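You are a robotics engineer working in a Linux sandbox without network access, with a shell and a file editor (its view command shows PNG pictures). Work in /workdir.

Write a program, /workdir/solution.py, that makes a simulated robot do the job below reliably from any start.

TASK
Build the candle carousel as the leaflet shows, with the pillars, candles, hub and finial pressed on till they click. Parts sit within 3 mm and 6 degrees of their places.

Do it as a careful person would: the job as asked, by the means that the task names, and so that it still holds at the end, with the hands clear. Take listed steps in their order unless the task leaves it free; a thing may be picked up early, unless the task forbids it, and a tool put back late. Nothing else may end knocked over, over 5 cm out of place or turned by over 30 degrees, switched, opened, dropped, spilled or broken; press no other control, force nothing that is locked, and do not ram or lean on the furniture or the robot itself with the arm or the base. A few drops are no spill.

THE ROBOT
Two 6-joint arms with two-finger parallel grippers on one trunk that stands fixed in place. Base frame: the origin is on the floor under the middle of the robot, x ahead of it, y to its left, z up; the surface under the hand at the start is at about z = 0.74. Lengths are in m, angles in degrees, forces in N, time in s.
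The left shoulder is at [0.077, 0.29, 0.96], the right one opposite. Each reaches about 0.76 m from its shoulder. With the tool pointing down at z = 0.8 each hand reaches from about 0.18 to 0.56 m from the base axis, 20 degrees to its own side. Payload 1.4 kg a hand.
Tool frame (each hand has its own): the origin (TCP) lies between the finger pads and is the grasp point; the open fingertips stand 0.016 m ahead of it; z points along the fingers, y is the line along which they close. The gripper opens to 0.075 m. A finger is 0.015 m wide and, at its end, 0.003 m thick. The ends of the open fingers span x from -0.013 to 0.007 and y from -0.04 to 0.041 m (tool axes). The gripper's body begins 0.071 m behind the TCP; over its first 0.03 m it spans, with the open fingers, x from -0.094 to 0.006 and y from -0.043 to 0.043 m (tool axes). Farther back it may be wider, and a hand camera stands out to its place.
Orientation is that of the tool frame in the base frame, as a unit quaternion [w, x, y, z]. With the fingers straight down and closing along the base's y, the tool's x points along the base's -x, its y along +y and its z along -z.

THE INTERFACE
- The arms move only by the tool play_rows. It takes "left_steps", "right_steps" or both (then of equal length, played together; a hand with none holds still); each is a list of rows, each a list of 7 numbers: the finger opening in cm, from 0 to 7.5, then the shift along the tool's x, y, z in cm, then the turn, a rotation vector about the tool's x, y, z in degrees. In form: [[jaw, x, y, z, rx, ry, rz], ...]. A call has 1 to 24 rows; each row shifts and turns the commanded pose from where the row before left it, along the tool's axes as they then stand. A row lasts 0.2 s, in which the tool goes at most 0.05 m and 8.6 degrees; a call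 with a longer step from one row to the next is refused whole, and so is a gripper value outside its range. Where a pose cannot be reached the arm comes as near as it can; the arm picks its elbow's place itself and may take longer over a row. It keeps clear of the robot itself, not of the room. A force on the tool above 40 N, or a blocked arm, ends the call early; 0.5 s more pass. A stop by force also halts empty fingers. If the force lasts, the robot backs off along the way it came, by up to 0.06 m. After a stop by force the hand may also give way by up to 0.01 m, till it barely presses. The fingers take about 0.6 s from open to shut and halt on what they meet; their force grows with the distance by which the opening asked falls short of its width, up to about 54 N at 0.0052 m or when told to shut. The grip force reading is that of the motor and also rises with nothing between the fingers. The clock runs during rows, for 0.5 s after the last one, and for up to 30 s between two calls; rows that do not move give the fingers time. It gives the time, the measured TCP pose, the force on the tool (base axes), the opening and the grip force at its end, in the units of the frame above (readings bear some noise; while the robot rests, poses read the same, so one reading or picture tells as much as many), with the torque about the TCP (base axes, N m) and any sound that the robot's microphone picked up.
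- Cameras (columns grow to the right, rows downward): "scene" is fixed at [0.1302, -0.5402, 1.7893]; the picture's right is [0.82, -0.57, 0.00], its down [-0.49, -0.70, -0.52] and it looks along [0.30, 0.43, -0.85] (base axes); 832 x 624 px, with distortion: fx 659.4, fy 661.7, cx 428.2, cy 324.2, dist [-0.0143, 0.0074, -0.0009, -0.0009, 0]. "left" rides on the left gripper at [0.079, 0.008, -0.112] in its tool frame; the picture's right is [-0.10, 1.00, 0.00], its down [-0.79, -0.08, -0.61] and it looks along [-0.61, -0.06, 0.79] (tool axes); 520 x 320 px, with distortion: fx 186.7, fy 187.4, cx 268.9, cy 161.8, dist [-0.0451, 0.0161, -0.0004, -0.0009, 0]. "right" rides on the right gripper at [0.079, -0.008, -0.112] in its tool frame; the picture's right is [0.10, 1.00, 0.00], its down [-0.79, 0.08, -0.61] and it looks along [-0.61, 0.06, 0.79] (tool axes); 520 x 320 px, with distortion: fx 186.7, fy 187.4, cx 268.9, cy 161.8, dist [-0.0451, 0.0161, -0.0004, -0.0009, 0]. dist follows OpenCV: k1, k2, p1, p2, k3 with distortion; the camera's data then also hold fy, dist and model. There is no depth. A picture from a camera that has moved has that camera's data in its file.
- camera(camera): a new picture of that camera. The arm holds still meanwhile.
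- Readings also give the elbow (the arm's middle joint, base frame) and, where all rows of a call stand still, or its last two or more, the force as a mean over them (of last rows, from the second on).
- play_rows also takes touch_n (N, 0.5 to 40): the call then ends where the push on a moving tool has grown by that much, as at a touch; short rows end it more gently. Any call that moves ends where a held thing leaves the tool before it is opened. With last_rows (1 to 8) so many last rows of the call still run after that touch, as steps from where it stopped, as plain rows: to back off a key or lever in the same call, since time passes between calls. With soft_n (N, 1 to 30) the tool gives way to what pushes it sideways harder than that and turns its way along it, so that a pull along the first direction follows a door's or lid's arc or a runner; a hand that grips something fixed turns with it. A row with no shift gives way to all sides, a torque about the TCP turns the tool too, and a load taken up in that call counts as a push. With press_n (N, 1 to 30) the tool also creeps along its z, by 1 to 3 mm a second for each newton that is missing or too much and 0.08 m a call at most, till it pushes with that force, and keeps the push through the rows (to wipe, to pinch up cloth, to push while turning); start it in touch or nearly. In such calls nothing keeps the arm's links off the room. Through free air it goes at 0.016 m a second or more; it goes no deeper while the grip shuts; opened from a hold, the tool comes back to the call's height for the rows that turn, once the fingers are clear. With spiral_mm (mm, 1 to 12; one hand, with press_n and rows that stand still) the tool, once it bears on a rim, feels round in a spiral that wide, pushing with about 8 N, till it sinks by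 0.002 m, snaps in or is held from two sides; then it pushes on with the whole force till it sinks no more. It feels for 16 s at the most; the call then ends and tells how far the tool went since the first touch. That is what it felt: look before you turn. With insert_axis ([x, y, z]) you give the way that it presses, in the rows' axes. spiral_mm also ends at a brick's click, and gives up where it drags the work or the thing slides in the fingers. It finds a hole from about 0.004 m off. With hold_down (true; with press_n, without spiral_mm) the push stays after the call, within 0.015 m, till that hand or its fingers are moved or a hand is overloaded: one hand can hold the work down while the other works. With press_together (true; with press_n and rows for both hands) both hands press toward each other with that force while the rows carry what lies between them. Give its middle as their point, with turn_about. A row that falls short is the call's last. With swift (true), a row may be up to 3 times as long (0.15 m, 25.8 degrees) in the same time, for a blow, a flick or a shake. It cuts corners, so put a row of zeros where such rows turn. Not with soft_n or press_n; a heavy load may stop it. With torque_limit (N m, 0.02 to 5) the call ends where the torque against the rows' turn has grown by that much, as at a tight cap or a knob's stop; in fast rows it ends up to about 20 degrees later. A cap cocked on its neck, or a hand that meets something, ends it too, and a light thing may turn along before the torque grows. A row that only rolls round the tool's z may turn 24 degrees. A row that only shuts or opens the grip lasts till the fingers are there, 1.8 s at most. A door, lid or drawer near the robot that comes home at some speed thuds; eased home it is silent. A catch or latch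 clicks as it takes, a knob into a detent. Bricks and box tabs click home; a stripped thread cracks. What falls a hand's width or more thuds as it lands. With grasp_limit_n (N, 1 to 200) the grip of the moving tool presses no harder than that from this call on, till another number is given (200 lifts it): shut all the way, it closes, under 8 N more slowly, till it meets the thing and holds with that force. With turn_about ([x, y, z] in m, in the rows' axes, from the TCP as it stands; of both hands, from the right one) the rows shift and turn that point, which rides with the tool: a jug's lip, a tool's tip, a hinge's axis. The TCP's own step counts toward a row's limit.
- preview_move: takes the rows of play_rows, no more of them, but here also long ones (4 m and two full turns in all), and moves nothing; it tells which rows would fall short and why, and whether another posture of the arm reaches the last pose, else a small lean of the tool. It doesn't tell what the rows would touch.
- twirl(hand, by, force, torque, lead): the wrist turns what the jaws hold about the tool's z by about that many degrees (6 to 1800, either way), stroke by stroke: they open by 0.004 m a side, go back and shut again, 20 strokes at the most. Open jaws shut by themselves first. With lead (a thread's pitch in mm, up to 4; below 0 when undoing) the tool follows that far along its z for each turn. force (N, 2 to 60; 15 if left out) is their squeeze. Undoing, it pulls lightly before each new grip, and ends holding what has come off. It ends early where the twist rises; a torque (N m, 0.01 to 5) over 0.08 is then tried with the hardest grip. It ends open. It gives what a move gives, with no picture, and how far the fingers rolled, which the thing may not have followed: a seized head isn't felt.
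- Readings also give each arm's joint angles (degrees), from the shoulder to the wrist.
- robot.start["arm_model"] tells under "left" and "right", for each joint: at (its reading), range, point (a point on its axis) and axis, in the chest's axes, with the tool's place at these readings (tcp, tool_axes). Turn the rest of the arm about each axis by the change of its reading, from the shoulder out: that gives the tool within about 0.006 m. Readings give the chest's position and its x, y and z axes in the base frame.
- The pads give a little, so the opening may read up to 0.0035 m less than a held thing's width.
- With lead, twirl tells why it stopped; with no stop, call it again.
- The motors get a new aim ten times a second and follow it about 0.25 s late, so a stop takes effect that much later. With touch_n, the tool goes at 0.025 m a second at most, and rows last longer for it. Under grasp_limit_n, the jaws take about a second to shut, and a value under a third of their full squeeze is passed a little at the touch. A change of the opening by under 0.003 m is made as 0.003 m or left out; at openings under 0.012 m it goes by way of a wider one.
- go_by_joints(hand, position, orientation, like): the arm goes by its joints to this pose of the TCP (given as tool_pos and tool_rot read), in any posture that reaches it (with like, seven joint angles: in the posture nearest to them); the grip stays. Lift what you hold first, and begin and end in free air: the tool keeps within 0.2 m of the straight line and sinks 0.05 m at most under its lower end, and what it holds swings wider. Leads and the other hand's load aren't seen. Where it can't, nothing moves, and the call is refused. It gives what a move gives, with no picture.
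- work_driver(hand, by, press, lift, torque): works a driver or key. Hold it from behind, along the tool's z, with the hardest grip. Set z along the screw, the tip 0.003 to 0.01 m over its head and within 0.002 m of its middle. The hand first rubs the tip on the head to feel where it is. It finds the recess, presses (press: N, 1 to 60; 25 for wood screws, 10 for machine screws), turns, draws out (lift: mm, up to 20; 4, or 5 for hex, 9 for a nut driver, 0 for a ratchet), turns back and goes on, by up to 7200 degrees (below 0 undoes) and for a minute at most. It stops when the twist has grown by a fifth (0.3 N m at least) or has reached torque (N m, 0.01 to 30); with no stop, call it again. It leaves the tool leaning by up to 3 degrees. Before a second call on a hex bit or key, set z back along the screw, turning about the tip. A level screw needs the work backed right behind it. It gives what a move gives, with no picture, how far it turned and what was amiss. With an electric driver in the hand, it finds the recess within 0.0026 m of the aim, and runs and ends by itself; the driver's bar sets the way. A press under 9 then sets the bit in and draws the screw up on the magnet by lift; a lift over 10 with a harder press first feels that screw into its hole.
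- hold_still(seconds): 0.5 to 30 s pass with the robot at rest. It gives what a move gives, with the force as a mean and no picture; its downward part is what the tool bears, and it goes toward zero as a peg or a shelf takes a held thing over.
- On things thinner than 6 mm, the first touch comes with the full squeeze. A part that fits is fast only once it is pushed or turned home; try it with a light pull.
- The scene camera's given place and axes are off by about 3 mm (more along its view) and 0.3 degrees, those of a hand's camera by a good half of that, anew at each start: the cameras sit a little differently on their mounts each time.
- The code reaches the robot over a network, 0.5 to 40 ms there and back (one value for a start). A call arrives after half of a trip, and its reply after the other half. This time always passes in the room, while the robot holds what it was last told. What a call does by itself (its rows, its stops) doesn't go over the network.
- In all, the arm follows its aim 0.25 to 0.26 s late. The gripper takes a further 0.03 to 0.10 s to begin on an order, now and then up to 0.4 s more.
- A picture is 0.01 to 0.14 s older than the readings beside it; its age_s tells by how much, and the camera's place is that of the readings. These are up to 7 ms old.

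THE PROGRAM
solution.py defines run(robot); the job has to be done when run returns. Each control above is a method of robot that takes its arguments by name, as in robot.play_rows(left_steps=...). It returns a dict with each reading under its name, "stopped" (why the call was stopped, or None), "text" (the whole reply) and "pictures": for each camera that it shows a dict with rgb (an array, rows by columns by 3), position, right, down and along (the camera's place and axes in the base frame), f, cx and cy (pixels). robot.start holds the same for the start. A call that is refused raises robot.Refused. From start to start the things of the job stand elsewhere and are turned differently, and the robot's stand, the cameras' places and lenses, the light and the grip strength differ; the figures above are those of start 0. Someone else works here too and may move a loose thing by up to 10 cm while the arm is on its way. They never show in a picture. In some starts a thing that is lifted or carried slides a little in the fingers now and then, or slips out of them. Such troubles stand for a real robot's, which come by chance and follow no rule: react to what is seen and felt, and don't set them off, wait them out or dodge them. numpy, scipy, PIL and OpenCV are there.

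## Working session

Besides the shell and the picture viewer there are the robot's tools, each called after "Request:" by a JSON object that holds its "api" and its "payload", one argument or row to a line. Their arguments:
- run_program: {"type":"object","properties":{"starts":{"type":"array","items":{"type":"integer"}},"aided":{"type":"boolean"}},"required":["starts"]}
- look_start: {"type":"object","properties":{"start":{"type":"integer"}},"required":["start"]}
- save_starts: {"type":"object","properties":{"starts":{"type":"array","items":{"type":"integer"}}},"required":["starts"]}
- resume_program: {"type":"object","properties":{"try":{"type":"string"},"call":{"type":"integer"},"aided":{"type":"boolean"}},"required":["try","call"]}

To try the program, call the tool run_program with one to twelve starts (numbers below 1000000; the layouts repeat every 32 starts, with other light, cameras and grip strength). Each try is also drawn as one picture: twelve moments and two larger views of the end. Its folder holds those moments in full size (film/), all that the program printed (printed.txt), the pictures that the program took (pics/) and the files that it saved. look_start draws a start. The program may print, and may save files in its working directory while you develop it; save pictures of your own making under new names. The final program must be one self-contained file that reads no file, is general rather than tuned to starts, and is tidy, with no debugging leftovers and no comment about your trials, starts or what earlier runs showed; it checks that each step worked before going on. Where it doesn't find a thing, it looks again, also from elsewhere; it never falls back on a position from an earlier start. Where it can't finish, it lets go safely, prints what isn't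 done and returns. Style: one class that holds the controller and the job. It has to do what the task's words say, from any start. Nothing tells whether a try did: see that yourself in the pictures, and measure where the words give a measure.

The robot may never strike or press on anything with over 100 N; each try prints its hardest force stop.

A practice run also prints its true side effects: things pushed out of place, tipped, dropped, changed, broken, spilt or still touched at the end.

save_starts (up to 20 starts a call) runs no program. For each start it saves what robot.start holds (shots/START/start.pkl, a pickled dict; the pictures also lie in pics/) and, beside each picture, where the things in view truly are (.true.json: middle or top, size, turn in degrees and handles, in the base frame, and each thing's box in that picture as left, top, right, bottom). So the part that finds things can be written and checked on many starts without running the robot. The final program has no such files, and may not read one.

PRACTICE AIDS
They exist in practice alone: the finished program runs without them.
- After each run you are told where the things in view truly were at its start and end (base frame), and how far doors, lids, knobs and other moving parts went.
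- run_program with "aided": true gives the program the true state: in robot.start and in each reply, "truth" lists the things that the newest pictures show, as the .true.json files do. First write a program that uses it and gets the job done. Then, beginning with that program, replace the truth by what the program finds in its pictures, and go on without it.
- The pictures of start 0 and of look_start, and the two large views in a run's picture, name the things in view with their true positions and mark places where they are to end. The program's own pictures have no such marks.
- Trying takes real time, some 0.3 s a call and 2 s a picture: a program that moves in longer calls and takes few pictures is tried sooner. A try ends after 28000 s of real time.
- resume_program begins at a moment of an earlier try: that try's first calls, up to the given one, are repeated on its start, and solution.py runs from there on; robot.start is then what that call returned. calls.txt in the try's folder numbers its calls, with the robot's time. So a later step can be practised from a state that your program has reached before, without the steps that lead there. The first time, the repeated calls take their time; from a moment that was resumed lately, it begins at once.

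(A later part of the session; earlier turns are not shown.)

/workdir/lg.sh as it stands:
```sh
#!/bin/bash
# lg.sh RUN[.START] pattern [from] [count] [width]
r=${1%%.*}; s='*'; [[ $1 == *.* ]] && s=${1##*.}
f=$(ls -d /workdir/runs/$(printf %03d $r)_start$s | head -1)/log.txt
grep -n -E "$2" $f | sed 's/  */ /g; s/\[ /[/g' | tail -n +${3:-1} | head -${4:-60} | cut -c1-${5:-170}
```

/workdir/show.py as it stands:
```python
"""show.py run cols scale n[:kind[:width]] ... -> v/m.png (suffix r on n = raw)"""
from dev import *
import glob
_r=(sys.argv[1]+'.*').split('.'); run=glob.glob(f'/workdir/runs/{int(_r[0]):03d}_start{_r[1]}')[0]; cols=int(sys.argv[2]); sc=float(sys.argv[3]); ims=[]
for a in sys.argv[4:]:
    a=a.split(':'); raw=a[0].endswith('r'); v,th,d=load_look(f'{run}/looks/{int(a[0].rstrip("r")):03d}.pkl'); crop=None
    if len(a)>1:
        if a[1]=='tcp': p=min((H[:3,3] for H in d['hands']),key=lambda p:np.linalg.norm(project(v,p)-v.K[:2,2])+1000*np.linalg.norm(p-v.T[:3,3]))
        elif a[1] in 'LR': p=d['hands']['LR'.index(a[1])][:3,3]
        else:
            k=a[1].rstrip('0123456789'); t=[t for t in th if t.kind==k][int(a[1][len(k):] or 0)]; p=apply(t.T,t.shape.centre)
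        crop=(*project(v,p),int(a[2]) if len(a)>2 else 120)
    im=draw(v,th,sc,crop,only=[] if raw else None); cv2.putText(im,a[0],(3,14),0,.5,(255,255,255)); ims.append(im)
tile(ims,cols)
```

```bash
cd /workdir && ls && ./lg.sh 71.219 'MOVE|TROUBLE|RELEASED|heard|shut|GONE|SLID|SEARCH' 0 120 220
```

```text
RESUME
__pycache__
build.py
calib0.pkl
calib1.pkl
collect.py
colours.py
data
dev.py
devshapes.py
e1.py
ed.py
exp.py
exp_catch.py
exp_drag.py
exp_flip.py
exp_pinch.py
exp_press.py
exp_trunk.py
exp_walk.py
explib.py
final.py
final_v56.py
finalize.py
job.py
kin.py
lg.sh
mkworld.py
mock.py
mont.py
moves.py
old
params.json
pics
play.pkl
pops.py
probe.pkl
probe2.pkl
prof.py
rect.py
runs
shapefit.py
shots
show.py
slide_cases
sol_dev.py
sol_mix.py
solution.py
src
src_v46
src_v49
src_v50
src_v52
src_v53
src_v55
src_v56
src_v64
src_v70
src_v71
start0
t3.py
t4.py
t5.py
t6.py
t7.py
t8.py
t9.py
t_a.py
t_at.py
t_b.py
t_base.py
t_blk.py
t_blk2.py
t_ck.py
t_cls.py
t_cov.py
t_det.py
t_dn.py
t_drag.py
t_dz.py
t_far.py
t_fr.py
t_goal.py
t_h.py
t_j.py
t_j2.py
t_j3.py
t_k.py
t_load.py
t_mock.py
t_pf.py
t_pick.py
t_pick2.py
t_pin.py
t_pl.py
t_plan.py
t_press.py
t_rake.py
t_rep.py
t_risk.py
t_rod.py
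t_rp.py
t_rt.py
t_slide.py
t_tab.py
t_tq.py
t_tr4.py
t_tr5.py
t_tree.py
t_tree2.py
t_tree3.py
t_trunk.py
t_view.py
t_walk.py
t_walk2.py
t_walk3.py
t_walk4.py
t_walk5.py
t_why.py
t_x.py
t_y.py
topview.py
trunk.pkl
v
world0.pkl
31:[30] shut 9.7 0.0 [-0.5 0.8 -1.9]
34:[31] SLID? 5 0.00/0 0.12/11
51:[46] SLID? 6 0.00/0 0.22/17
58:[53] RELEASED vane 0.01/136 [2.9 -4.4 -2.2] tilt 0.3
90:[97] MOVE finial right cost 7.9 from [256. -123.4 747.8] to ('table', array([438.7, -437.9, 747.8])) grip [0. 0. 20.] [1. 0. -0.2] [0. 1. 0.]
94:[127] shut 17.6 18.6 [-0.1 -0.7 -0.7]
105:[141] RELEASED finial 0.86/52 [0.2 0.7 2.6] tilt 0.5
113:[141] MOVE turntable right cost 0.6 from [250.7 -409. 740.5] to ('base', array([429.9, 13.5, 744.4])) grip [0. 0. 100.] [-0.5 0. -0.9] [0. 1. 0.]
120:[159] shut 0.0 14.2 [-0.1 0.1 -0.6]
121:[161] TROUBLE the jaws missed the turntable
127:[161] MOVE turntable right cost 1.2 from [217.4 -389.1 744.5] to ('base', array([429.9, 13.5, 744.4])) grip [0. 0. 165.] [-0.5 0. -0.9] [0. 1. 0.]
133:[175] shut 6.9 7.4 [-0.1 0.4 0.8]
153:[201] RELEASED turntable 0.98/125 [-0.1 -0. -0.6] tilt 0.4
167:[201] MOVE tree right cost 0.9 from [256.1 47.3 739.8] to ('turntable', array([397.6, 3.5, 768. ])) grip [0. 0. 24.] [-0.2 0. -1. ] [0. 1. 0.]
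174:[217] shut 24.4 24.0 [0.4 0.7 -1.2]
179:[227] SLID? 34 0.63/34 0.91/28
186:[230] SLID? 37 0.64/36 0.77/18
191:[244] RELEASED tree 0.50/82 [-0.1 0.2 1. ] tilt 1.8
203:[244] MOVE tree left cost 1.1 from [209.9 8.6 740.2] to ('turntable', array([436.8, 46.6, 768.6])) grip [0. 0. 24.] [-0.2 0. -1. ] [0. 1. 0.]
209:[272] shut 24.4 24.0 [0.3 -1.1 -0.9]
221:[293] RELEASED tree 0.72/78 [-0.3 0.2 0.3] tilt 3.6
228:[293] MOVE tree right cost 1.8 from [217.9 -229.3 740.1] to ('turntable', array([454. , -10.2, 767.6])) grip [0. 0. 37.] [-0.6 0. -0.8] [0. 1. 0.]
239:[317] shut 0.0 22.0 [0.1 -3.4 3.4]
240:[319] TROUBLE the jaws missed the tree
247:[319] SEARCH tree [220.1 -228.5 740. ] right
250:[326] SEARCH tree [234.9 -233.8 740. ] right
252:[328] SEARCH tree [371.5 -365.5 740. ] right
255:[332] SEARCH tree [132.2 -213.3 740. ] right
262:[332] SEARCH tree [179.2 -369.5 740. ] right
265:[348] TROUBLE the hands cannot get at the tree
271:[348] MOVE tree right cost 12.4 from [176. -374.6 755.2] to ('table', array([440.5, -191.1, 755.3])) grip [0. 0. 30.] [-0.2 1. 0.1] askew turns 0.075 [-0.2 -0.1 1. ]
276:[379] play r 1 {'firm': True, 'grasp_limit_n': 10} at [184.2 -346.6 759.7] w 0.0 heard: thud
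278:[380] shut 0.0 0.0 [-2. 0.1 5.9]
279:[383] TROUBLE the jaws missed the tree
284:[383] SEARCH tree [175.8 -374.7 740. ] right
286:[387] SEARCH tree [175.5 -366.1 740. ] right
288:[390] SEARCH tree [392. 572. 740.] left
291:[399] SEARCH tree [112.8 -460.9 740. ] right
293:[407] SEARCH tree [164. -393.9 740. ] right
295:[412] SEARCH tree [485.2 -351.2 740. ] right
298:[415] SEARCH tree [173.6 -422.4 740. ] right
300:[419] SEARCH tree [191.8 -287.2 740. ] right
302:[422] SEARCH tree [602. 188.5 740. ] left
304:[431] SEARCH tree [526.1 586.5 740. ] left
310:[435] SEARCH tree [175.8 -374.7 740. ] right
312:[443] SEARCH tree [189.6 -350.2 740. ] right
314:[445] SEARCH tree [359.6 371.6 740. ] left
316:[452] SEARCH tree [132.9 -424.3 740. ] right
318:[456] SEARCH tree [195.3 -294.8 740. ] right
320:[461] SEARCH tree [590.7 20.1 740. ] right
322:[466] SEARCH tree [72.1 -531.8 740. ] right
324:[472] SEARCH tree [186.8 -499.8 740. ] right
327:[475] SEARCH tree [444.1 179.2 740. ] left
331:[482] SEARCH tree [378.7 341.2 740. ] left
337:[487] SEARCH tree [175.8 -374.7 740. ] right
339:[497] SEARCH tree [165. -379.1 740. ] right
341:[499] SEARCH tree [599.5 -460.1 740. ] right
343:[503] SEARCH tree [131.3 -441. 740. ] right
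345:[506] SEARCH tree [157.1 -351.2 740. ] right
347:[509] SEARCH tree [324.9 -308.9 740. ] right
349:[514] SEARCH tree [220.6 -536.8 740. ] right
351:[518] SEARCH tree [166. -287. 740.] right
353:[521] SEARCH tree [590.4 -43.2 740. ] left
355:[530] SEARCH tree [366. 423.1 740. ] left
361:[534] SEARCH tree [175.8 -374.7 740. ] right
363:[545] SEARCH tree [172.6 -380.3 740. ] right
365:[547] SEARCH tree [506.5 -377.6 740. ] right
367:[551] SEARCH tree [172.8 -367.9 740. ] right
369:[556] SEARCH tree [136.9 -330.2 740. ] right
371:[556] SEARCH tree [552. 608.2 740. ] left
374:[565] SEARCH tree [67.7 -337.9 740. ] right
376:[568] SEARCH tree [171.4 -525.6 740. ] right
378:[572] SEARCH tree [450.6 -403.2 740. ] right
380:[577] SEARCH tree [420.6 430.2 740. ] left
386:[585] SEARCH tree [175.8 -374.7 740. ] right
388:[594] SEARCH tree [187.5 -370.3 740. ] right
390:[595] SEARCH tree [417.5 367.5 740. ] left
392:[602] SEARCH tree [167.2 -371.2 740. ] right
394:[609] SEARCH tree [141.7 -439.7 740. ] right
396:[615] SEARCH tree [323.1 577.5 740. ] left
398:[622] SEARCH tree [183.6 -343.2 740. ] right
400:[628] SEARCH tree [199.1 -244.9 740. ] right
402:[631] SEARCH tree [448.1 465.9 740. ] left
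404:[639] SEARCH tree [315.4 534.6 740. ] left
411:[642] SEARCH tree [175.8 -374.7 740. ] right
413:[651] SEARCH tree [202.6 -384.5 740. ] right
415:[652] SEARCH tree [375. 299.6 740. ] left
417:[659] SEARCH tree [145.6 -388.6 740. ] right
419:[663] SEARCH tree [190.8 -354.5 740. ] right
421:[667] SEARCH tree [404.1 314.4 740. ] left
425:[674] SEARCH tree [232.6 -364.1 740. ] right
427:[682] SEARCH tree [51.5 -507.6 740. ] right
429:[685] SEARCH tree [445.5 257.6 740. ] left
431:[692] SEARCH tree [558.9 575.1 740. ] left
437:[695] SEARCH tree [175.8 -374.7 740. ] right
439:[704] SEARCH tree [198.1 -381.6 740. ] right
441:[705] SEARCH tree [313.6 -504.1 740. ] right
444:[708] SEARCH tree [122.1 -329.8 740. ] right
446:[708] SEARCH tree [152.6 -423.6 740. ] right
448:[714] SEARCH tree [497.6 -266.3 740. ] right
450:[718] SEARCH tree [148.6 -244.8 740. ] right
452:[718] SEARCH tree [271.2 -431.7 740. ] right
454:[722] SEARCH tree [709.8 -425.5 740. ] right
456:[726] SEARCH tree [496.2 -398.8 740. ] right
463:[729] SEARCH tree [175.8 -374.7 740. ] right
465:[733] SEARCH tree [190.9 -387.6 740. ] right
467:[736] SEARCH tree [404.3 275. 740. ] left
469:[743] SEARCH tree [223.6 -397.6 740. ] right
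471:[750] SEARCH tree [275.3 -330.7 740. ] right
473:[752] SEARCH tree [431.7 -440.4 740. ] right
475:[757] SEARCH tree [183.7 -251.2 740. ] right
477:[760] SEARCH tree [-46.7 -104.7 740. ] right
479:[760] SEARCH tree [461. 612.3 740. ] left
481:[769] SEARCH tree [432.5 -171.1 740. ] right
487:[778] SEARCH tree [175.8 -374.7 740. ] right
489:[784] SEARCH tree [175.1 -366. 740. ] right
491:[786] SEARCH tree [686.1 -402.1 740. ] right
493:[790] SEARCH tree [105.7 -431. 740. ] right
495:[790] SEARCH tree [117. -306.2 740. ] right
497:[790] SEARCH tree [520. -376.5 740. ] right
```

```bash
cd /workdir && sed -n 226,282p runs/071_start219/log.txt | cut -c1-260; sed -n 110,135p runs/071_start219/log.txt | cut -c1-260
```

```text
[293]    DOUBT tree 0.57/45 0.86 1.00 [ 217.9 -229.3  740.1]
[293]    SIGHT tree 0.82 was 0.57 [ 217.6 -229.6  740.6] False [-0.4 -0.3  0.5]
[293]    MOVE tree right cost 1.8 from [ 217.9 -229.3  740.1] to ('turntable', array([454. , -10.2, 767.6])) grip [ 0.  0. 37.] [-0.6  0.  -0.8]    [0. 1. 0.]
[309] LOOK 57 right moved [ 1.5  2.3 -0.4  0.8 -0.4 -0.2] 0.70s tree 0.48/66
[309]    DOUBT tree 0.48/66 0.76 1.00 [ 217.8 -229.5  740.1]
[309]    SIGHT tree 0.81 was 0.48 [ 221.1 -227.7  745.7] False [3.3 1.8 5.6]
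[309]    confirm tree 0.48/66 True [4.4 1.7 8.9] [-0.7 -5.7 -0.1]
[311] LOOK 58 right moved [-0.1 -0.7 -1.2  0.   0.4 -0. ] 2.17s tree 0.51/63
[311]    DOUBT tree 0.51/63 0.68 1.00 [ 221.7 -227.8  748.3]
[311]    SIGHT tree 0.82 was 0.51 [ 219.9 -228.4  749.2] False [-1.8 -0.6  0.9]
[311]    confirm tree 0.51/63 True [-2.4 -0.4  4.8] [-3.1  3.3 -0.4]
[314] LOOK 59 right moved [ 0.1  1.6  0.1 -0.1 -0.2  0.1] 1.58s 
[317]  play r 1 {'firm': True, 'grasp_limit_n': 200} at [ 219.1 -227.   798.8] w 0.0 stopped in row 1 (right hand): the held thing left the tool; the commanded pose is now the measured one
[317]    shut 0.0 22.0 [ 0.1 -3.4  3.4]
[319]    TROUBLE the jaws missed the tree

[319] CHECKPOINT c198 call 198 real 464 robot 206
[319]    STEP tree
[319] LOOK 60 scene moved [ 0.1 -0.1  0.1  0.   0.  -0. ] 1.74s rack 0.43/69
[319]    DOUBT rack 0.43/69 0.11 0.73 [ 310.2 -229.7  739.8]
[319]    DOUBT candle 0.45/14 0.29 0.66 [ 310.3 -281.8  746.1]
[319]    SEARCH tree [ 220.1 -228.5  740. ] right
[319]    withdraw [False False  True  True] [20.3 11.1  3.8 23. ]
[326] LOOK 61 right moved [-0.6  0.2 -0.1  0.1  0.1  0.3] 1.14s 
[326]    SEARCH tree [ 234.9 -233.8  740. ] right
[328] LOOK 62 right moved [-0.4 -0.5 -0.1  0.1 -0.1 -0.6] 1.70s 
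[328]    SEARCH tree [ 371.5 -365.5  740. ] right
[332] LOOK 63 right moved [-0.2 -0.4  0.2 -0.1 -0.1 -0.1] 1.75s turn 0.51/119 tray 0.49/17
[332]    DOUBT tray 0.49/17 0.01 0.02 [361.2 273.7 739.9]
[332]    SEARCH tree [ 132.2 -213.3  740. ] right
[332] LOOK 64 scene moved [-0. -0.  0.  0. -0.  0.] 5.10s 
[332]    SIGHT tree 0.97 new [ 179.1 -369.6  746.9] False 

[332] CHECKPOINT c209 call 209 real 492 robot 215
[332]    STEP tree
[332] LOOK 65 scene moved [ 0. -0.  0.  0.  0.  0.] 1.51s 
[332]    SEARCH tree [ 179.2 -369.5  740. ] right
[348] LOOK 66 right moved [ 0.7 -0.7  0.  -0.  -0.  -0.2] 1.04s 
[348]    SIGHT tree 0.61 new [ 175.9 -374.6  755.2] False 
[348]    TROUBLE the hands cannot get at the tree

[348] CHECKPOINT c213 call 213 real 518 robot 220
[348]    STEP tree
[348] LOOK 67 scene moved [ 0. -0.  0.  0.  0.  0.] 1.70s 
[348]    DOUBT finial 0.55/12 0.15 1.00 [ 438.3 -435.4  747.7]
[348]    MOVE tree right cost 12.4 from [ 176.  -374.6  755.2] to ('table', array([ 440.5, -191.1,  755.3])) grip [ 0.  0. 30.] [-0.2  1.   0.1] askew turns 0.075 [-0.2 -0.1  1. ]
[371] LOOK 68 right moved [ 1.7 -0.9 -0.1 -0.2 -0.1  0.2] 0.59s turn 0.45/94 tree 0.41/64
[371]    DOUBT tree 0.41/64 0.48 0.68 [ 175.8 -374.7  755.1]
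[371]    confirm tree 0.41/64 True [-0.2 -0.1 -0.1] [-0.  -0.   0.1]
[373] LOOK 69 right moved [ 0.7 -0.7 -0.3 -0.2 -0.1 -0.1] 0.79s fing 0.28/33
[379]  play r 1 {'firm': True, 'grasp_limit_n': 10} at [ 184.2 -346.6  759.7] w 0.0 heard: thud
[379]    gentle 0.0
[380]    shut 0.0 0.0 [-2.   0.1  5.9]
[383]    TROUBLE the jaws missed the tree

[383] CHECKPOINT c224 call 224 real 570 robot 233
[383]    STEP tree
[141] LOOK 29 scene moved [-0.2 -0.  -0.2  0.  -0.   0. ] 2.80s 
[141]    DOUBT tree 0.60/45 0.88 1.00 [ 217.9 -229.5  740.1]
[141]    SIGHT tree 0.84 was 0.60 [ 218.1 -229.8  740. ] False [ 0.2 -0.3 -0.2]
[141]    MOVE turntable right cost 0.6 from [ 250.7 -409.   740.5] to ('base', array([429.9,  13.5, 744.4])) grip [  0.   0. 100.] [-0.5  0.  -0.9]    [0. 1. 0.]
[150] LOOK 30 right moved [-0.4  0.3  1.3  0.  -0.2  0.3] 3.43s turn 0.11/163
[150]    DOUBT turntable 0.11/163 0.66 0.94 [ 250.6 -409.   740.4]
[150]    SIGHT turntable 0.82 was 0.11 [ 247.5 -404.8  739.8] False [-3.1  4.2 -0.6]
[150]    confirm turntable 0.11/163 True [-3.3  4.  -0.8] [ 4.4 -2.2 -0.4]
[150] LOOK 30 right moved [-0.1 -0.   0.2 -0.   0.   0. ] 2.86s 
[154] LOOK 31 right moved [-0.4  5.7  2.9  1.9 -0.  -0.2] 2.01s turn 0.01/139
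[159]    shut 0.0 14.2 [-0.1  0.1 -0.6]
[161]    TROUBLE the jaws missed the turntable

[161] CHECKPOINT c85 call 85 real 267 robot 105
[161]    STEP turntable
[161] LOOK 32 scene moved [-0.  -0.1 -0.   0.  -0.   0. ] 2.30s 
[161]    SIGHT turntable 0.74 new [ 216.3 -390.   743. ] False 
[161]    MOVE turntable right cost 1.2 from [ 217.4 -389.1  744.5] to ('base', array([429.9,  13.5, 744.4])) grip [  0.   0. 165.] [-0.5  0.  -0.9]    [0. 1. 0.]
[168] LOOK 33 right moved [ 1.1 -2.4 -0.5 -0.5 -0.3 -0.1] 2.14s hub 0.45/30
[168]    DOUBT turntable 0.72/61 0.39 0.50 [ 217.  -389.8  743.6]
[168]    DOUBT hub 0.45/30 0.12 0.53 [212.7 200.6 740. ]
[168]    confirm turntable 0.72/61 True [-0.4 -0.7 -0.9] [-0.3  0.6 -0.1]
[171] LOOK 34 right moved [ 0.3 -1.2  0.1 -0.2 -0.   0.1] 1.81s 
[175]    shut 6.9 7.4 [-0.1  0.4  0.8]
[177] LOOK 35 right moved [ 0.5 -0.5 -0.2 -0.1 -0.2  0.1] 0.92s turn 0.76/59 hub 0.48/34
[177]    load 0.76/59
```

```bash
cd /workdir && cat src/i_job.py
```

```text
    # ------------------------------------------------------------ handling

    def ready(self, arm, jaw):
        """Give the empty jaws an opening."""
        if abs(jaw - arm.opening) > EMPTY:
            self.withdraw(arm, jaw)
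            self.set_jaw(arm, jaw)
        arm.jaw = jaw
        if arm.opening > jaw + 1.5 * EMPTY:
            self.let_go(arm, arm.opening + JAW_PLAY)
            raise Trouble(f"something is between the {arm.name} jaws")

    def engage(self, arm, jaw):
        """Get the other arm out of the way and set this one's opening."""
        self.park(self.other(arm))
        self.ready(arm, jaw)

    def close_in(self, move, jaw):
        """Bring the open jaws close to a part and look at it, following it if it has moved."""
        arm, part = move.arm, move.part
        self.engage(arm, jaw)
        for _ in range(2):
            expected = part.T
            self.travel(arm, backed(expected @ move.hold))
            view = self.look(arm)
            self.review(view, part)
            self.note("confirm", part.kind, "%.2f/%d" % agreement(view.cache["found"], part), part in self.things, gap(expected, part.T)[:3] / MM, gap(expected, part.T)[3:] / DEG)
            if part in self.loose() and belies(view, part) and belies(self.align(view), part):
                self.lose(part)
            if part not in self.things or np.isinf(self.rate(arm, part.T @ move.hold, jaw, self.solids(part), ease=1)):
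                raise Trouble(f"the {part.kind} lies otherwise than expected")
            if alike(part.kind, expected, part.T):
                break

    def lose(self, part):
        """Forget where a part is, so that it is looked for anew, lying in any way."""
        self.assume(part, part.T, None, FIRM)
        self.things = [thing for thing in self.things if thing is not part]
        self.fallen.add(part.kind)
        part.seat = None

    def grasp(self, move):
        """Take hold of a part, if it lies as the move expects."""
        arm, part = move.arm, move.part
        self.attempt = part.T @ move.hold
        self.close_in(move, move.grip.opening or JAWS[part.kind])
        self.glide(arm, part.T @ move.hold, 0.008)
        self.look(arm)
        self.settle(arm, part.T @ move.hold, 1 * MM, 1.2 * MM)
        if np.linalg.norm(gap(arm.hand.T, part.T @ move.hold)[:3]) > 4 * MM:
            self.note("kept", gap(arm.hand.T, part.T @ move.hold)[:3] / MM, arm.force)
            self.glide(arm, backed(arm.hand.T))
            raise Trouble(f"something keeps the jaws from the {part.kind}")
        self.shut(move)

    def shut(self, move):
        """Shut the jaws on a part. Where they come askew: gently at first, and hard once it is off its support."""
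        arm, part, grip, jaw = move.arm, move.part, move.grip, move.arm.jaw
        point = apply(move.hold @ inv(grip.hold), grip.point)
        held = inv(arm.hand.T) @ part.T @ grip.hold @ inv((grip.becomes or grip).hold)
        if grip.becomes or grip.askew:
            self.set_jaw(arm, 0, grasp_limit_n=GENTLE)
            self.note("gentle", round(arm.opening / MM, 1))
            self.play(arm, [raised(arm.command, 8 * MM)], firm=True)
        self.set_jaw(arm, 0, grasp_limit_n=200)
        self.note("shut", round(arm.opening / MM, 1), round((grip.width or 0) / MM, 1), gap(part.T @ move.hold, arm.hand.T)[:3] / MM)
        misfit = abs(arm.opening + PAD_GIVE - grip.width) if grip.width else 0
        if arm.opening < EMPTY or misfit > (5 if grip.askew else 3.5) * MM:
            self.let_go(arm, jaw)
            if not part.seat:
                self.lose(part)
            raise Trouble(f"the jaws missed the {part.kind}")
        axis = long_axis(part.kind, held)
        R = swing(unit(Y - axis * axis[1]), Y) @ held[:3, :3]
        if part.kind == "vane" and arm.opening < SQUARE:
            face = R[:, np.abs(R[1]).argmax()]
            R = swing(face * np.sign(face[1]), Y) @ R
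        doubt = IN_HAND * (1 + grip.askew) + (part.kind == "yoke") * np.r_[0, 0, 0, 3 * DEG * np.abs(R[:, 2])]
        doubt += spread(1, 6) * (grip.width is None)
        self.assume(part, arm.hand.T @ pose(apply(held, point) * (1, 0, 1) - R @ point, R), arm.hand, doubt, point)
        arm.load, arm.sure = part, True

    def let_go(self, arm, jaw):
        arm.load = None
        self.set_jaw(arm, jaw)
        self.glide(arm, backed(arm.hand.T))

    def check_load(self, arm, view):
        """Find what the hand holds anew if a picture shows that it has slid. Tells whether it has stayed put."""
        part, before, doubt = arm.load, arm.load.local, self.doubt(arm.load)
        self.check_built(self.align(view))
        self.note("load", "%.2f/%d" % agreement(view.cache["found"], part))
        if not shows(view, part, 0.5):
            slides = self.rng.normal(0, np.maximum(SLIDE, 2 * doubt), (4000, 6)) * self.rng.uniform(0.2, 1, (4000, 1))
            hits, best = math.prod(agreement(view.cache["found"], part)), None
            self.things.remove(part)
            canvas = make_canvas(view, self.things + self.robot_parts, self.table)
            self.probe.kind, self.probe.shape = part.kind, part.shape
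            sightings = [self.sight(canvas, part.T @ spin(turn * DEG), arm.hand, 0)
                         for turn in ((0, -8, 8, -16, 16) if part.kind == "yoke" else (0,))]
            sightings.append(self.best_sighting(canvas, arm.hand.T @ nudged(pose(), slides) @ before, arm.hand, 0))
            self.things.append(part)
            self.note("SLID?", "%.0f" % hits, *["%.2f/%.0f" % (one.share, one.hits) for one in sightings])
            for sighting in sightings:
                if sighting.share > 0.4 and sighting.hits > (1.25 * hits + 8) * (1 if sighting.share > 0.6 else 1.5):
                    best = nearest_turn(sighting.T, part.T, SYMMETRY.get(part.kind))
                hits = max(hits, sighting.hits * (sighting.share > 0.4))
            if best is not None:
                self.assume(part, best, arm.hand, IN_HAND, apply(inv(best), arm.hand.T[:3, 3]))
                self.align(view)
                self.note("SLID", gap(before, part.local)[:3] / MM, gap(before, part.local)[3:] / DEG)
        if view.camera is arm.camera:
            arm.sure = not belies(view, part, 0.27)
        change = gap(before, part.local)
        return np.linalg.norm(change[:3]) < 4 * MM and np.linalg.norm(change[3:]) < 5 * DEG

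    def carrying(self, arm, T, near):
        """The tool's pose, close to `near`, that gives the load pose T or one that is as good."""
        return nearest_turn(T, near @ arm.load.local, KEYED.get(arm.load.kind)) @ inv(arm.load.local)

    def bear(self, arm, tool, force):
        """The command that presses the load down with this force while the tool is at that pose."""
        return straining(arm, tool, apply(tool, arm.load.local[:3, 3]), force)

    def descend(self, arm, tool, depth):
        """Lower the load in small steps to so far past the pose of its first touch. Returns how deep it got.

        Above the mouth the steps centre the load; below it they bear down a notch harder whenever it sticks.
        """
        tip, notch = apply(arm.load.local, TIPS.get(arm.load.kind, np.zeros(3))), 3.5 * MM / softness(arm, arm.joints)
        lag, centring, sinking, force, height = gap(arm.hand.anchor, arm.command)[:3], np.zeros(3), 0.0, 0.0, np.inf
        most = 1.3 if tool[2, 3] > TABLE_Z + YOKE_TOP + 30 * MM else 2.7
        trace = []
        for count in range(28):
            miss = apply(arm.hand.T, tip) - apply(tool, tip)
            sank, height, aside = height - miss[2], miss[2], miss * (1, 1, 0)
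            stuck, astray = sank < 0.6 * MM, aside - within(aside, 1.2 * MM)
            trace.append("%.1f,%.1f,%.1f/%.1f" % (*(miss / MM), force))
            if height < -depth or stuck and (force > most or height < min(2 * MM - depth, -SUNK)):
                break
            if height > 3.5 * MM and count > 13:
                self.note("way", *trace)
                raise Trouble(f"something is in the way of the {arm.load.kind}")
            step = 3.5 * MM if 3 * MM - depth < height < -4 * MM or height > 9 * MM else 2 * MM
            if height > 2.5 * MM:
                waiting = np.linalg.norm(aside) > 1.2 * MM and height < 6 * MM and count < 10
                centring = within(centring - 0.7 * aside, 10 * MM)
                sinking = min(sinking + (stuck and not waiting) * 1.5 * MM, 9 * MM)
                step = 0 if waiting else step - min(np.linalg.norm(aside) / 2, 1 * MM)
            else:
                centring = within(centring - 0.6 * astray, 10 * MM)
                force = force + notch if stuck else force / 2 if sank > 1.2 * MM else force
            goal = pose(lag + centring - sinking * Z) @ self.bear(arm, raised(tool, height - step), force)
            if not self.play(arm, line(arm.command, goal, 0.008)):
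                raise Trouble(f"the {arm.name} arm falls short")
        self.note("down", len(trace), *[t for t in trace if float(t.split(",")[2].split("/")[0]) < 3.5])
        return -height

    def enter(self, arm, mouth, near, depth, dabs):
        """Bring the load to the pose at which it first touches, and dab about there till it sinks in."""
        expected, host = mouth.T, mouth.host
        for count, aim in enumerate(SEARCH[:dabs]):
            self.glide(arm, self.carrying(arm, raised(mouth.T, 13 * MM), near), 0.006)
            if count % 3 == 1:
                self.review(self.look())
            view = self.picture(arm)
            if count and host in self.rotor() and arm.load.kind in POKES:
                self.find_spin(view, self.first("turntable"), math.pi / len(SYMMETRY[host.kind]), 5)
            self.check_load(arm, view)
            if not arm.sure:
                raise Trouble(f"it cannot be seen how the {arm.load.kind} sits in the jaws")
            if not self.stays(mouth, expected, 12 * MM):
                raise Trouble(f"the place for the {arm.load.kind} has moved")
            tool = pose(aim) @ self.carrying(arm, mouth.T, near)
            if self.descend(arm, tool, depth) > SUNK:
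                return
            self.pull(arm, raised(tool, 16 * MM))
            self.jostle(host)
            self.loosen(arm.load, IN_HAND / 2)
        raise Trouble(f"the {arm.load.kind} would not go in")

    def stays(self, place, T, tolerance):
        """Whether a place is still about there."""
        return (place.host is None or place.host in self.things) and np.linalg.norm(gap(place.T, T)[:3]) < tolerance

    def pull(self, arm, tool):
        """Raise the load to this pose of the tool against friction."""
        for force in (0.7, 1.5, 3):
            self.play(arm, line(arm.command, self.bear(arm, tool, -force), 0.015))
            if arm.hand.T[2, 3] > tool[2, 3] - 1.5 * MM:
                break

    def jostle(self, thing):
        """Allow for what a touch does to the thing and to those that bear it."""
        while thing is not None:
            self.loosen(thing, PLAY.get(thing.kind, FIRM) if thing.play is None else thing.play)
            thing = thing.parent

    def push_home(self, arm, place, near, forces):
        """Press the load straight down onto its seat with these forces. Tells whether it has clicked."""
        offset = arm.load.T[:3, 3] - place.T[:3, 3]
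        point = place.T[:3, 3] + within(offset * (1, 1, 0), 1 * MM) + offset * Z
        upright = self.carrying(arm, pose(point, place.T[:3, :3]), near)
        self.note("home", offset / MM, gap(upright, arm.hand.T)[3:] / DEG, "soft %.1f" % (softness(arm, arm.joints) / MM))
        clicked = self.press(arm, upright, point, forces)
        self.jostle(place.host)
        return clicked and place.clicks

    def press(self, arm, tool, point, forces):
        """Bear down at a point with one force after the other, till a click is heard. Tells whether it is."""
        snaps = self.snaps
        for force in np.minimum(forces, min(28, MOST_LEAD / softness(arm, arm.joints))):
            up, down = (np.linspace(1, force, min(most, round(force / step) + 2))[1:]
                        for most, step in ((14, 1.5), (9, 2.5)))
            course = np.r_[up, force, force, down[-2::-1], 0.5 if force < 6 else -0.7]
            if not self.play(arm, list(straining(arm, tool, point, course)), firm=True):
                self.failures.append(self.attempt)
            self.note("push", round(force, 1), gap(tool, arm.hand.T)[:3] / MM, self.snaps - snaps)
            if self.snaps > snaps:
                return True
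        return False

    def pin(self, part, place):
        """Take a part to stand on the axis of its place; its height stays to be measured."""
        seen = inv(place.T) @ part.T
        play = PLAY.get(part.kind, FIRM) if part.play is None else part.play
        self.assume(part, raised(nearest_turn(place.T, part.T, KEYED.get(part.kind)), seen[2, 3]), place.host,
                    np.maximum(play, spread(0, 0, 1.5, 2)), TIPS.get(part.kind, np.zeros(3)))

    def release(self, arm, place, clicked):
        """Let go of the load, and count it as built in if it has clicked or is seen to stand in a seat."""
        part, seating = arm.load, place in self.seats[arm.load.kind]
        if place.host is None:
            self.suppose(part, nearest_turn(place.T, part.T, KEYED.get(part.kind)))
            self.restless.add(part)
        else:
            self.pin(part, place)
        if place in self.seats["yoke"]:
            self.first("turntable").play = GUIDED
            self.pin(self.first("turntable"), self.seats["turntable"][0])
        self.let_go(arm, arm.opening + JAW_PLAY)
        view = self.picture(arm)
        if place.host is not None and place.height(part) > PROUD:
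            self.note("high", round(place.height(part) / MM, 1))
            self.pick(view, part, pose(np.outer(np.linspace(-place.height(part), 0, 5), Z)) @ part.anchor)
        if place in self.seats["turntable"] + self.seats["hub"]:
            self.find_spin(view, part, math.pi / len(SYMMETRY[part.kind]))
        self.align(view)
        self.note("RELEASED", part.kind, "%.2f/%d" % agreement(view.cache["found"], part), (inv(place.T) @ part.T)[:3, 3] / MM, "tilt %.1f" % (tilt_of(inv(place.T) @ part.T) / DEG))
        highest = place.depth - 3 * MM if self.pressings.get(part, 0) < 2 else 3 * MM
        part.seat = place if seating and (clicked or shows(view, part, 0.3) and place.height(part) < highest) else None
        if seating:
            self.served.add(place)
        if part.seat and part not in self.pressings:
            sure = clicked and place.height(part) < 1.6 * MM
            self.pressings[part], self.setbacks = TRUST[part.kind] if sure and place.clicks else 0, 0
        if not part.seat and not shows(view, part, 0.3):
            self.lose(part)
        self.review(view)

    def deliver(self, arm, wish=None):
        """Put the load at the place wished for, or else wherever it can be gripped anew."""
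        for _ in range(4):
< truncated lines 264-322 >
...    self.let_go(arm, JAWS[part.kind])
        raise Trouble(f"the {part.kind} sticks in the {holder.kind}")

    def take(self, move):
        """Grasp a part and bring it clear of what it stands in or lies on."""
        self.note("MOVE", move.part.kind, move.arm.name, "cost %.1f" % move.cost, "from", move.part.T[:3, 3] / MM, "to", move.place and (move.place.host.kind if move.place.host else "table", move.place.T[:3, 3] / MM), "grip", move.grip.point / MM, move.grip.hold[:3, 2].round(2), "askew" * move.grip.askew, "turns" * bool(move.grip.becomes), move.grip.opening or "", move.grip.hold[:3, 1].round(2))
        arm, holder = move.arm, move.part.parent
        self.pressings.pop(move.part, None)
        self.grasp(move)
        arm.wish = move.place
        if holder is None:
            self.lift(arm, move.grip)
        else:
            self.draw_out(arm, holder)
            self.glide(arm, raised(arm.hand.T, HOVER / 2), 0.008)

    def rake(self, arm, vane):
        """Swing a vane's bar round with the foot of the pillar in the hand."""
        pillar, way = arm.load, self.sweep(vane)
        poses, solids = (RAKES[:, None] @ spin(np.arange(72) * 5 * DEG)).reshape(-1, 4, 4), self.solids(pillar)
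        costs = sum(self.rate(arm, T @ poses @ inv(pillar.local), JAWS["pillar"], solids, ease=1) for T in way[::3])
        self.note("RAKE", vane.T[:3, 3] / MM, "cost %.1f" % costs.min(), (way[0] @ poses[costs.argmin()])[:3, 2].round(2))
        if np.isinf(costs.min()):
            raise Trouble("the pillar does not reach behind the vane")
        leaning = poses[costs.argmin()]
        self.travel(arm, raised(way[0] @ leaning @ inv(pillar.local), HOVER))
        self.check_load(arm, self.picture(arm))
        tools = self.sweep(vane) @ leaning @ inv(pillar.local)
        self.glide(arm, tools[0], 0.008)
        self.settle(arm, tools[0], 3 * MM, 2 * MM)
        self.note("raking", pillar.T[:3, 3] / MM)
        self.play(arm, list(reading_for(arm, tools)))
        self.note("raked", pillar.T[:3, 3] / MM)
        self.glide(arm, raised(arm.hand.T, 2 * HOVER))
        self.review(self.look(arm))
        self.review(self.look())

    def fetch(self, vane):
        """Do the next thing toward raking a remote vane in. Tells whether there is a way."""
        farthest = min(self.sweep(vane), key=lambda T: T[:3, 0] @ T[:3, 3])
        places = [Place(None, farthest @ leaning) for leaning in RAKES]
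        move = self.choose(self.loose("pillar"), [(place, 0.0, 0.0) for place in places])
        self.setbacks += move.part is not None
        if move.place in places:
            self.take(replace(move, place=None))
            for _ in range(3):
                self.rake(move.arm, vane)
                if vane not in self.things or not self.remote(vane):
                    break
            self.deliver(move.arm)
        elif move.part:
            self.take(move)
            self.deliver(move.arm, move.place)
        return move.part is not None

    def waylay(self, vane):
        """The first good pinch along a creeping vane's way, if any, with the vane's pose there and its time."""
        for ahead in range(13, 110 if self.surveyed else 30, 5):
            self.creep(ahead)
            move, meeting = min(self.pinches(vane, moving=True), default=Move()), vane.T
            self.creep(-ahead)
            if move.cost < 4.8:
                return move, meeting, self.time + ahead
        return None

    def catch(self, move, meeting, due):
        """Hold wide jaws over the pose at which a creeping vane is due, take it there and lay it down anew."""
        if due > self.time + 30:
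            self.note("WAIT", meeting[:3, 3] / MM, "cost %.1f due %.1f" % (move.cost, due))
            return self.pause(min(due - self.time - 26, 30))
        arm, rate, self.attempt = move.arm, self.rates[move.part], meeting @ move.hold
        self.note("CATCH", meeting[:3, 3] / MM, "rate %.1f cost %.1f due %.1f" % (rate / DEG, move.cost, due), arm.name, move.hold[:3, 2].round(2), move.hold[:3, 1].round(2))
        self.ready(arm, WIDE)
        if self.surveyed:
            self.park(self.other(arm))
        else:
            self.look(arm)
        self.travel(arm, raised(backed(self.attempt, 30 * MM), 20 * MM))
        self.pause(max(due - self.time - SHUTTING - 2.5, 0.5))
        seen, expected = self.time, move.part.T
        self.review(self.look(arm), move.part)
        vane = next((thing for thing in self.loose("vane") if tilt_of(inv(expected) @ thing.T) < 20 * DEG
                     and np.linalg.norm(gap(expected, thing.T) * (1, 1, 1, 0, 0, 0.1)) < 70 * MM), None)
        if vane is None:
            raise Trouble("the creeping vane is not where it was heading")
        self.rates.pop(vane, None)
        self.pause(0.5)
        self.note("caught up", gap(expected, vane.T)[:3] / MM, vane.T[:3, 3] / MM, "lead %.1f" % (self.time - seen + SHUTTING))
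        vane.anchor = crept(vane.anchor, rate * (self.time - seen + SHUTTING))
        move = min(self.pinches(vane, True, arm), default=None)
        if move is None:
            raise Trouble("the vane has crept out of the jaws' way")
        self.note("repinch %.1f" % move.cost, gap(arm.hand.T, vane.T @ move.hold)[3:] / DEG)
        self.glide(arm, raised(vane.T @ move.hold, -1.5 * MM), 0.01)
        self.settle(arm, raised(vane.T @ move.hold, -1.5 * MM), 5 * MM, 2 * MM)
        self.shut(move)
        self.lift(arm, move.grip)
        self.park(self.other(arm))
        self.review(self.look())
        self.deliver(arm, self.plan_pinch(vane, self.solids(vane), [move]).place)

    def calm(self):
        """Go after the creeping vane that strays most; before the survey, only if it strays. Tells whether it has."""
        self.watch()
        straying = {vane: self.straying(vane.T, 100 * rate) for vane, rate in self.rates.items()}
        for vane in sorted(straying, key=straying.get, reverse=True):
            if (self.surveyed or straying[vane]) and (meeting := self.waylay(vane)):
                self.catch(*meeting)
                return True
        return False

    def turn_rotor(self, kind, turn):
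        """Push one of the rotor's trees or vanes along with a fingertip."""
        move, rotor = self.plan_poke(kind, turn), self.first("turntable")
        self.note("POKE", kind, round(turn / DEG), "cost %.1f" % move.cost)
        if move.arm is None:
            raise Trouble("the rotor cannot be turned")
        arm, (lead, touch) = move.arm, np.copysign(POKES[kind][2:], turn)
        offset, self.attempt = move.hold[:3, 3] - self.poke_point(move.part, -lead), move.hold
        self.engage(arm, 0)
        self.travel(arm, raised(move.hold, HOVER))
        self.look(arm)
        angles = np.r_[np.linspace(-lead, turn - touch, math.ceil(abs(turn + lead) / (5 * DEG))), turn - 0.8 * lead]
        tools = pose(offset + [self.poke_point(move.part, angle) for angle in angles], move.hold[:3, :3])
        self.glide(arm, tools[0], 0.008)
        self.settle(arm, tools[0], 2 * MM, 2 * MM)
        self.play(arm, list(reading_for(arm, tools)))
        self.glide(arm, raised(arm.hand.T, HOVER))
        rotor.anchor = rotor.anchor @ spin(turn)
        view = self.picture(arm)
        self.find_spin(view, rotor, 21 * DEG)
        self.align(view)

    # ------------------------------------------------------------ the job

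    def built(self):
        return [thing for thing in self.things if thing.seat]

    def unclicked(self):
        """How many more of the built-in parts have to be heard to click."""
        return sum(part.seat.clicks for part in self.built()) - self.snaps + self.pops

    def amiss(self):
        """The built-in part that is likeliest not to be home, if one is heard or seen not to be."""
        if self.unclicked() > 0:
            parts = [part for part in self.built() if part.seat.clicks]
        else:
            self.pressings.update({part: TRUST[part.kind] for part in self.built() if part.seat.clicks})
            parts = [part for part in self.built()
                     if not part.seat.clicks and part.seat.height(part) > PROUD and self.pressings.get(part, 0) < 2]
        return min(parts, key=lambda part: self.pressings.get(part, 0)) if parts and self.patience else None

    def press_again(self, part):
        """Press once more on a built-in part."""
        self.note("REPRESS", part.kind, part.T[:3, 3] / MM, self.snaps, self.pops, self.unclicked(), round(part.seat.height(part) / MM, 1))
        self.pressings[part], self.patience = self.pressings.get(part, 0) + 1, self.patience - 1
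        if part.kind == "pillar" and self.first("yoke").seat:
            return self.press_through_yoke(part)
        seat, start = part.seat, self.station(part, replace(part.seat, at=part.local))
        move = self.cheapest(part, start, [start], [0])
        if move.arm:
            self.grasp(move)
            self.push_home(move.arm, seat, move.arm.hand.T, seat.forces[1:] if seat.clicks else [seat.force + 2])
            self.release(move.arm, seat, seat.clicks)

    def press_through_yoke(self, pillar):
        """Press a pillar home with a fingertip on the yoke's arm above it."""
        base = self.first("base")
        point = apply(base.T, pillar.seat.at[:3, 3] * (0.92, 0.92, 0) + YOKE_TOP * Z)
        move = Move()
        for turn in sorted(wrap(ALL_ROUND), key=abs) if len(self.vacant("vane")) < 6 else [0]:
            pokes = 1.5 * math.ceil(abs(turn) / POKE - 0.01)
            if move.cost > pokes + 2.5:
                option = self.stroke([(point + 4 * MM * Z, self.solids(turn=turn))], 3 * MM)
                move = min(move, replace(option, cost=option.cost + pokes, turn=turn))
        self.note("THROUGH", "%.1f" % move.cost, round(move.turn / DEG), move.arm and (move.arm.name, move.hold[:3, 2].round(2), move.hold[:3, 1].round(2)))
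        if move.cost == np.inf:
            raise Trouble("no finger gets at the yoke")
        if move.turn:
            self.pressings[pillar] -= 0.7
            return self.turn_rotor("vane", np.clip(move.turn, -POKE, POKE))
        self.attempt = move.hold
        self.engage(move.arm, 0)
        self.travel(move.arm, backed(move.hold))
        self.look(move.arm)
        move.hold[:3, 3] += apply(base.T, pillar.seat.at[:3, 3] * (0.92, 0.92, 0) + YOKE_TOP * Z) - point
        self.glide(move.arm, raised(move.hold, 1 * MM), 0.008)
        self.settle(move.arm, move.hold, 1.5 * MM, 2 * MM)
        self.press(move.arm, raised(move.arm.hand.T, -3 * MM), point, pillar.seat.force + np.array([2, 7]))
        self.glide(move.arm, backed(raised(move.hold, 4 * MM)), 0.008)
        self.jostle(self.first("yoke"))

    def advance(self, kind):
        """Do the next thing toward seating a part of this kind."""
        parts = self.loose(kind)
        if self.first("base") not in self.things:
            return self.search("base", 10)
        if not parts:
            return self.search(kind, 10)
        parts = [part for part in parts if part not in self.restless]
        if not parts:
            return self.pause(5)
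        if kind == "pillar" and self.setbacks < 4 and any(map(self.fetch, filter(self.remote, self.loose("vane")))):
            return None
        move = kind in ("turntable", "pillar", "yoke") and self.clearing(kind == "yoke")
        move = move or self.choose(parts, self.goals(kind))
        part = parts[self.rng.integers(len(parts))]
        if self.setbacks > (3 if move.part else 0):
            move = self.unblocking(part) or move
        if move.part is None:
            move = self.plan_pinch(part, self.solids(part))
        if move.part is None:
            self.lose(part)
            self.search(kind, 1)
            raise Trouble(f"the hands cannot get at the {kind}")
        if move.turn:
            self.turn_rotor(POKED[kind], np.clip(move.turn, -POKE, POKE))
        else:
            self.take(move)
            self.deliver(move.arm, move.place)

    def inspect(self):
        """Look the carousel over from both sides."""
        middle = apply(self.first("base").T, 0.14 * Z)
        for part in self.built():
            self.loosen(part, spread(0, 0, 0.7, 0))
        for arm in self.arms:
            self.engage(arm, WIDE)
            self.travel(arm, self.vantage(arm, middle, 0.3, 0.88, unit((middle - arm.foot) * (1, 1, 0))))
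            self.review(self.look(arm))
        self.note("INSPECT", *["%s %.1f" % (part.kind[:3], part.seat.height(part) / MM) for part in self.built()])

    def empty_hands(self):
        """Set down whatever a setback has left in a hand."""
        for arm in self.arms:
            if arm.load and arm.opening < EMPTY:
                self.lose(arm.load)
                arm.load = None
            elif arm.load and arm.load.seat:
                self.release(arm, arm.load.seat, True)
            elif arm.load:
                wish, arm.wish = arm.wish, None
                self.glide(arm, raised(arm.hand.T, HOVER), 0.008, firm=True)
                self.check_load(arm, self.picture(arm))
                self.deliver(arm, wish)

    def step(self):
        """Look anew and do what is due. Tells whether a last look has found all in place."""
        self.empty_hands()
        self.pause(0.5)
        self.review(self.look() if self.surveyed else self.measure_table(self.look()))
        if self.calm():
            return False
        part, kind = self.amiss(), next((kind for kind in SEATS if self.vacant(kind)), None)
        done, self.inspected = self.inspected and not (part or kind), not (part or kind)
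        if not self.surveyed:
            self.survey()
        elif part:
            self.press_again(part)
        elif kind:
            self.advance(kind)
        elif not done:
            self.inspect()
        return done

    def build(self):
        """Take one step after the other, till the job is done or there are too many setbacks in a row."""
        for _ in range(260):
            self.note("STEP", next((kind for kind in SEATS if self.vacant(kind)), None) if self.surveyed else "survey")
            try:
                if self.setbacks > 20 or self.step():
                    return
            except Trouble as trouble:
                self.note("TROUBLE", trouble)
                self.setbacks += 1
                self.failures.append(self.attempt)
                print("Setback:", trouble)

    def run(self):
        parking = [functools.partial(self.park, arm) for arm in self.arms]
        for step in (self.build, self.empty_hands, self.empty_hands, *parking):
            try:
                step()
            except Trouble as trouble:
                print("Setback:", trouble)
        left = [f"{len(self.vacant(kind))} x {kind} not built in" for kind in SEATS if self.vacant(kind)]
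        left += [f"{self.unclicked()} not heard to click"] * (self.unclicked() > 0)
        print("Not done: " + ", ".join(left) if left else "All parts are built in.")
```

```bash
cd /workdir && export OMP_NUM_THREADS=1 && python3 show.py 71.219 3 1.6 57 58 59 57r 58r 59r 2>&1 | tail -3; ls runs/071_start219 | head -40
```

```text
c0.ck
c119.ck
c153.ck
c185.ck
c198.ck
c209.ck
c213.ck
c224.ck
c250.ck
c26.ck
c275.ck
c299.ck
c323.ck
c351.ck
c378.ck
c399.ck
c424.ck
c443.ck
c50.ck
c72.ck
c85.ck
calls.txt
film
film.png
log.txt
looks
pics
plays.pkl
printed.txt
solution.py
```

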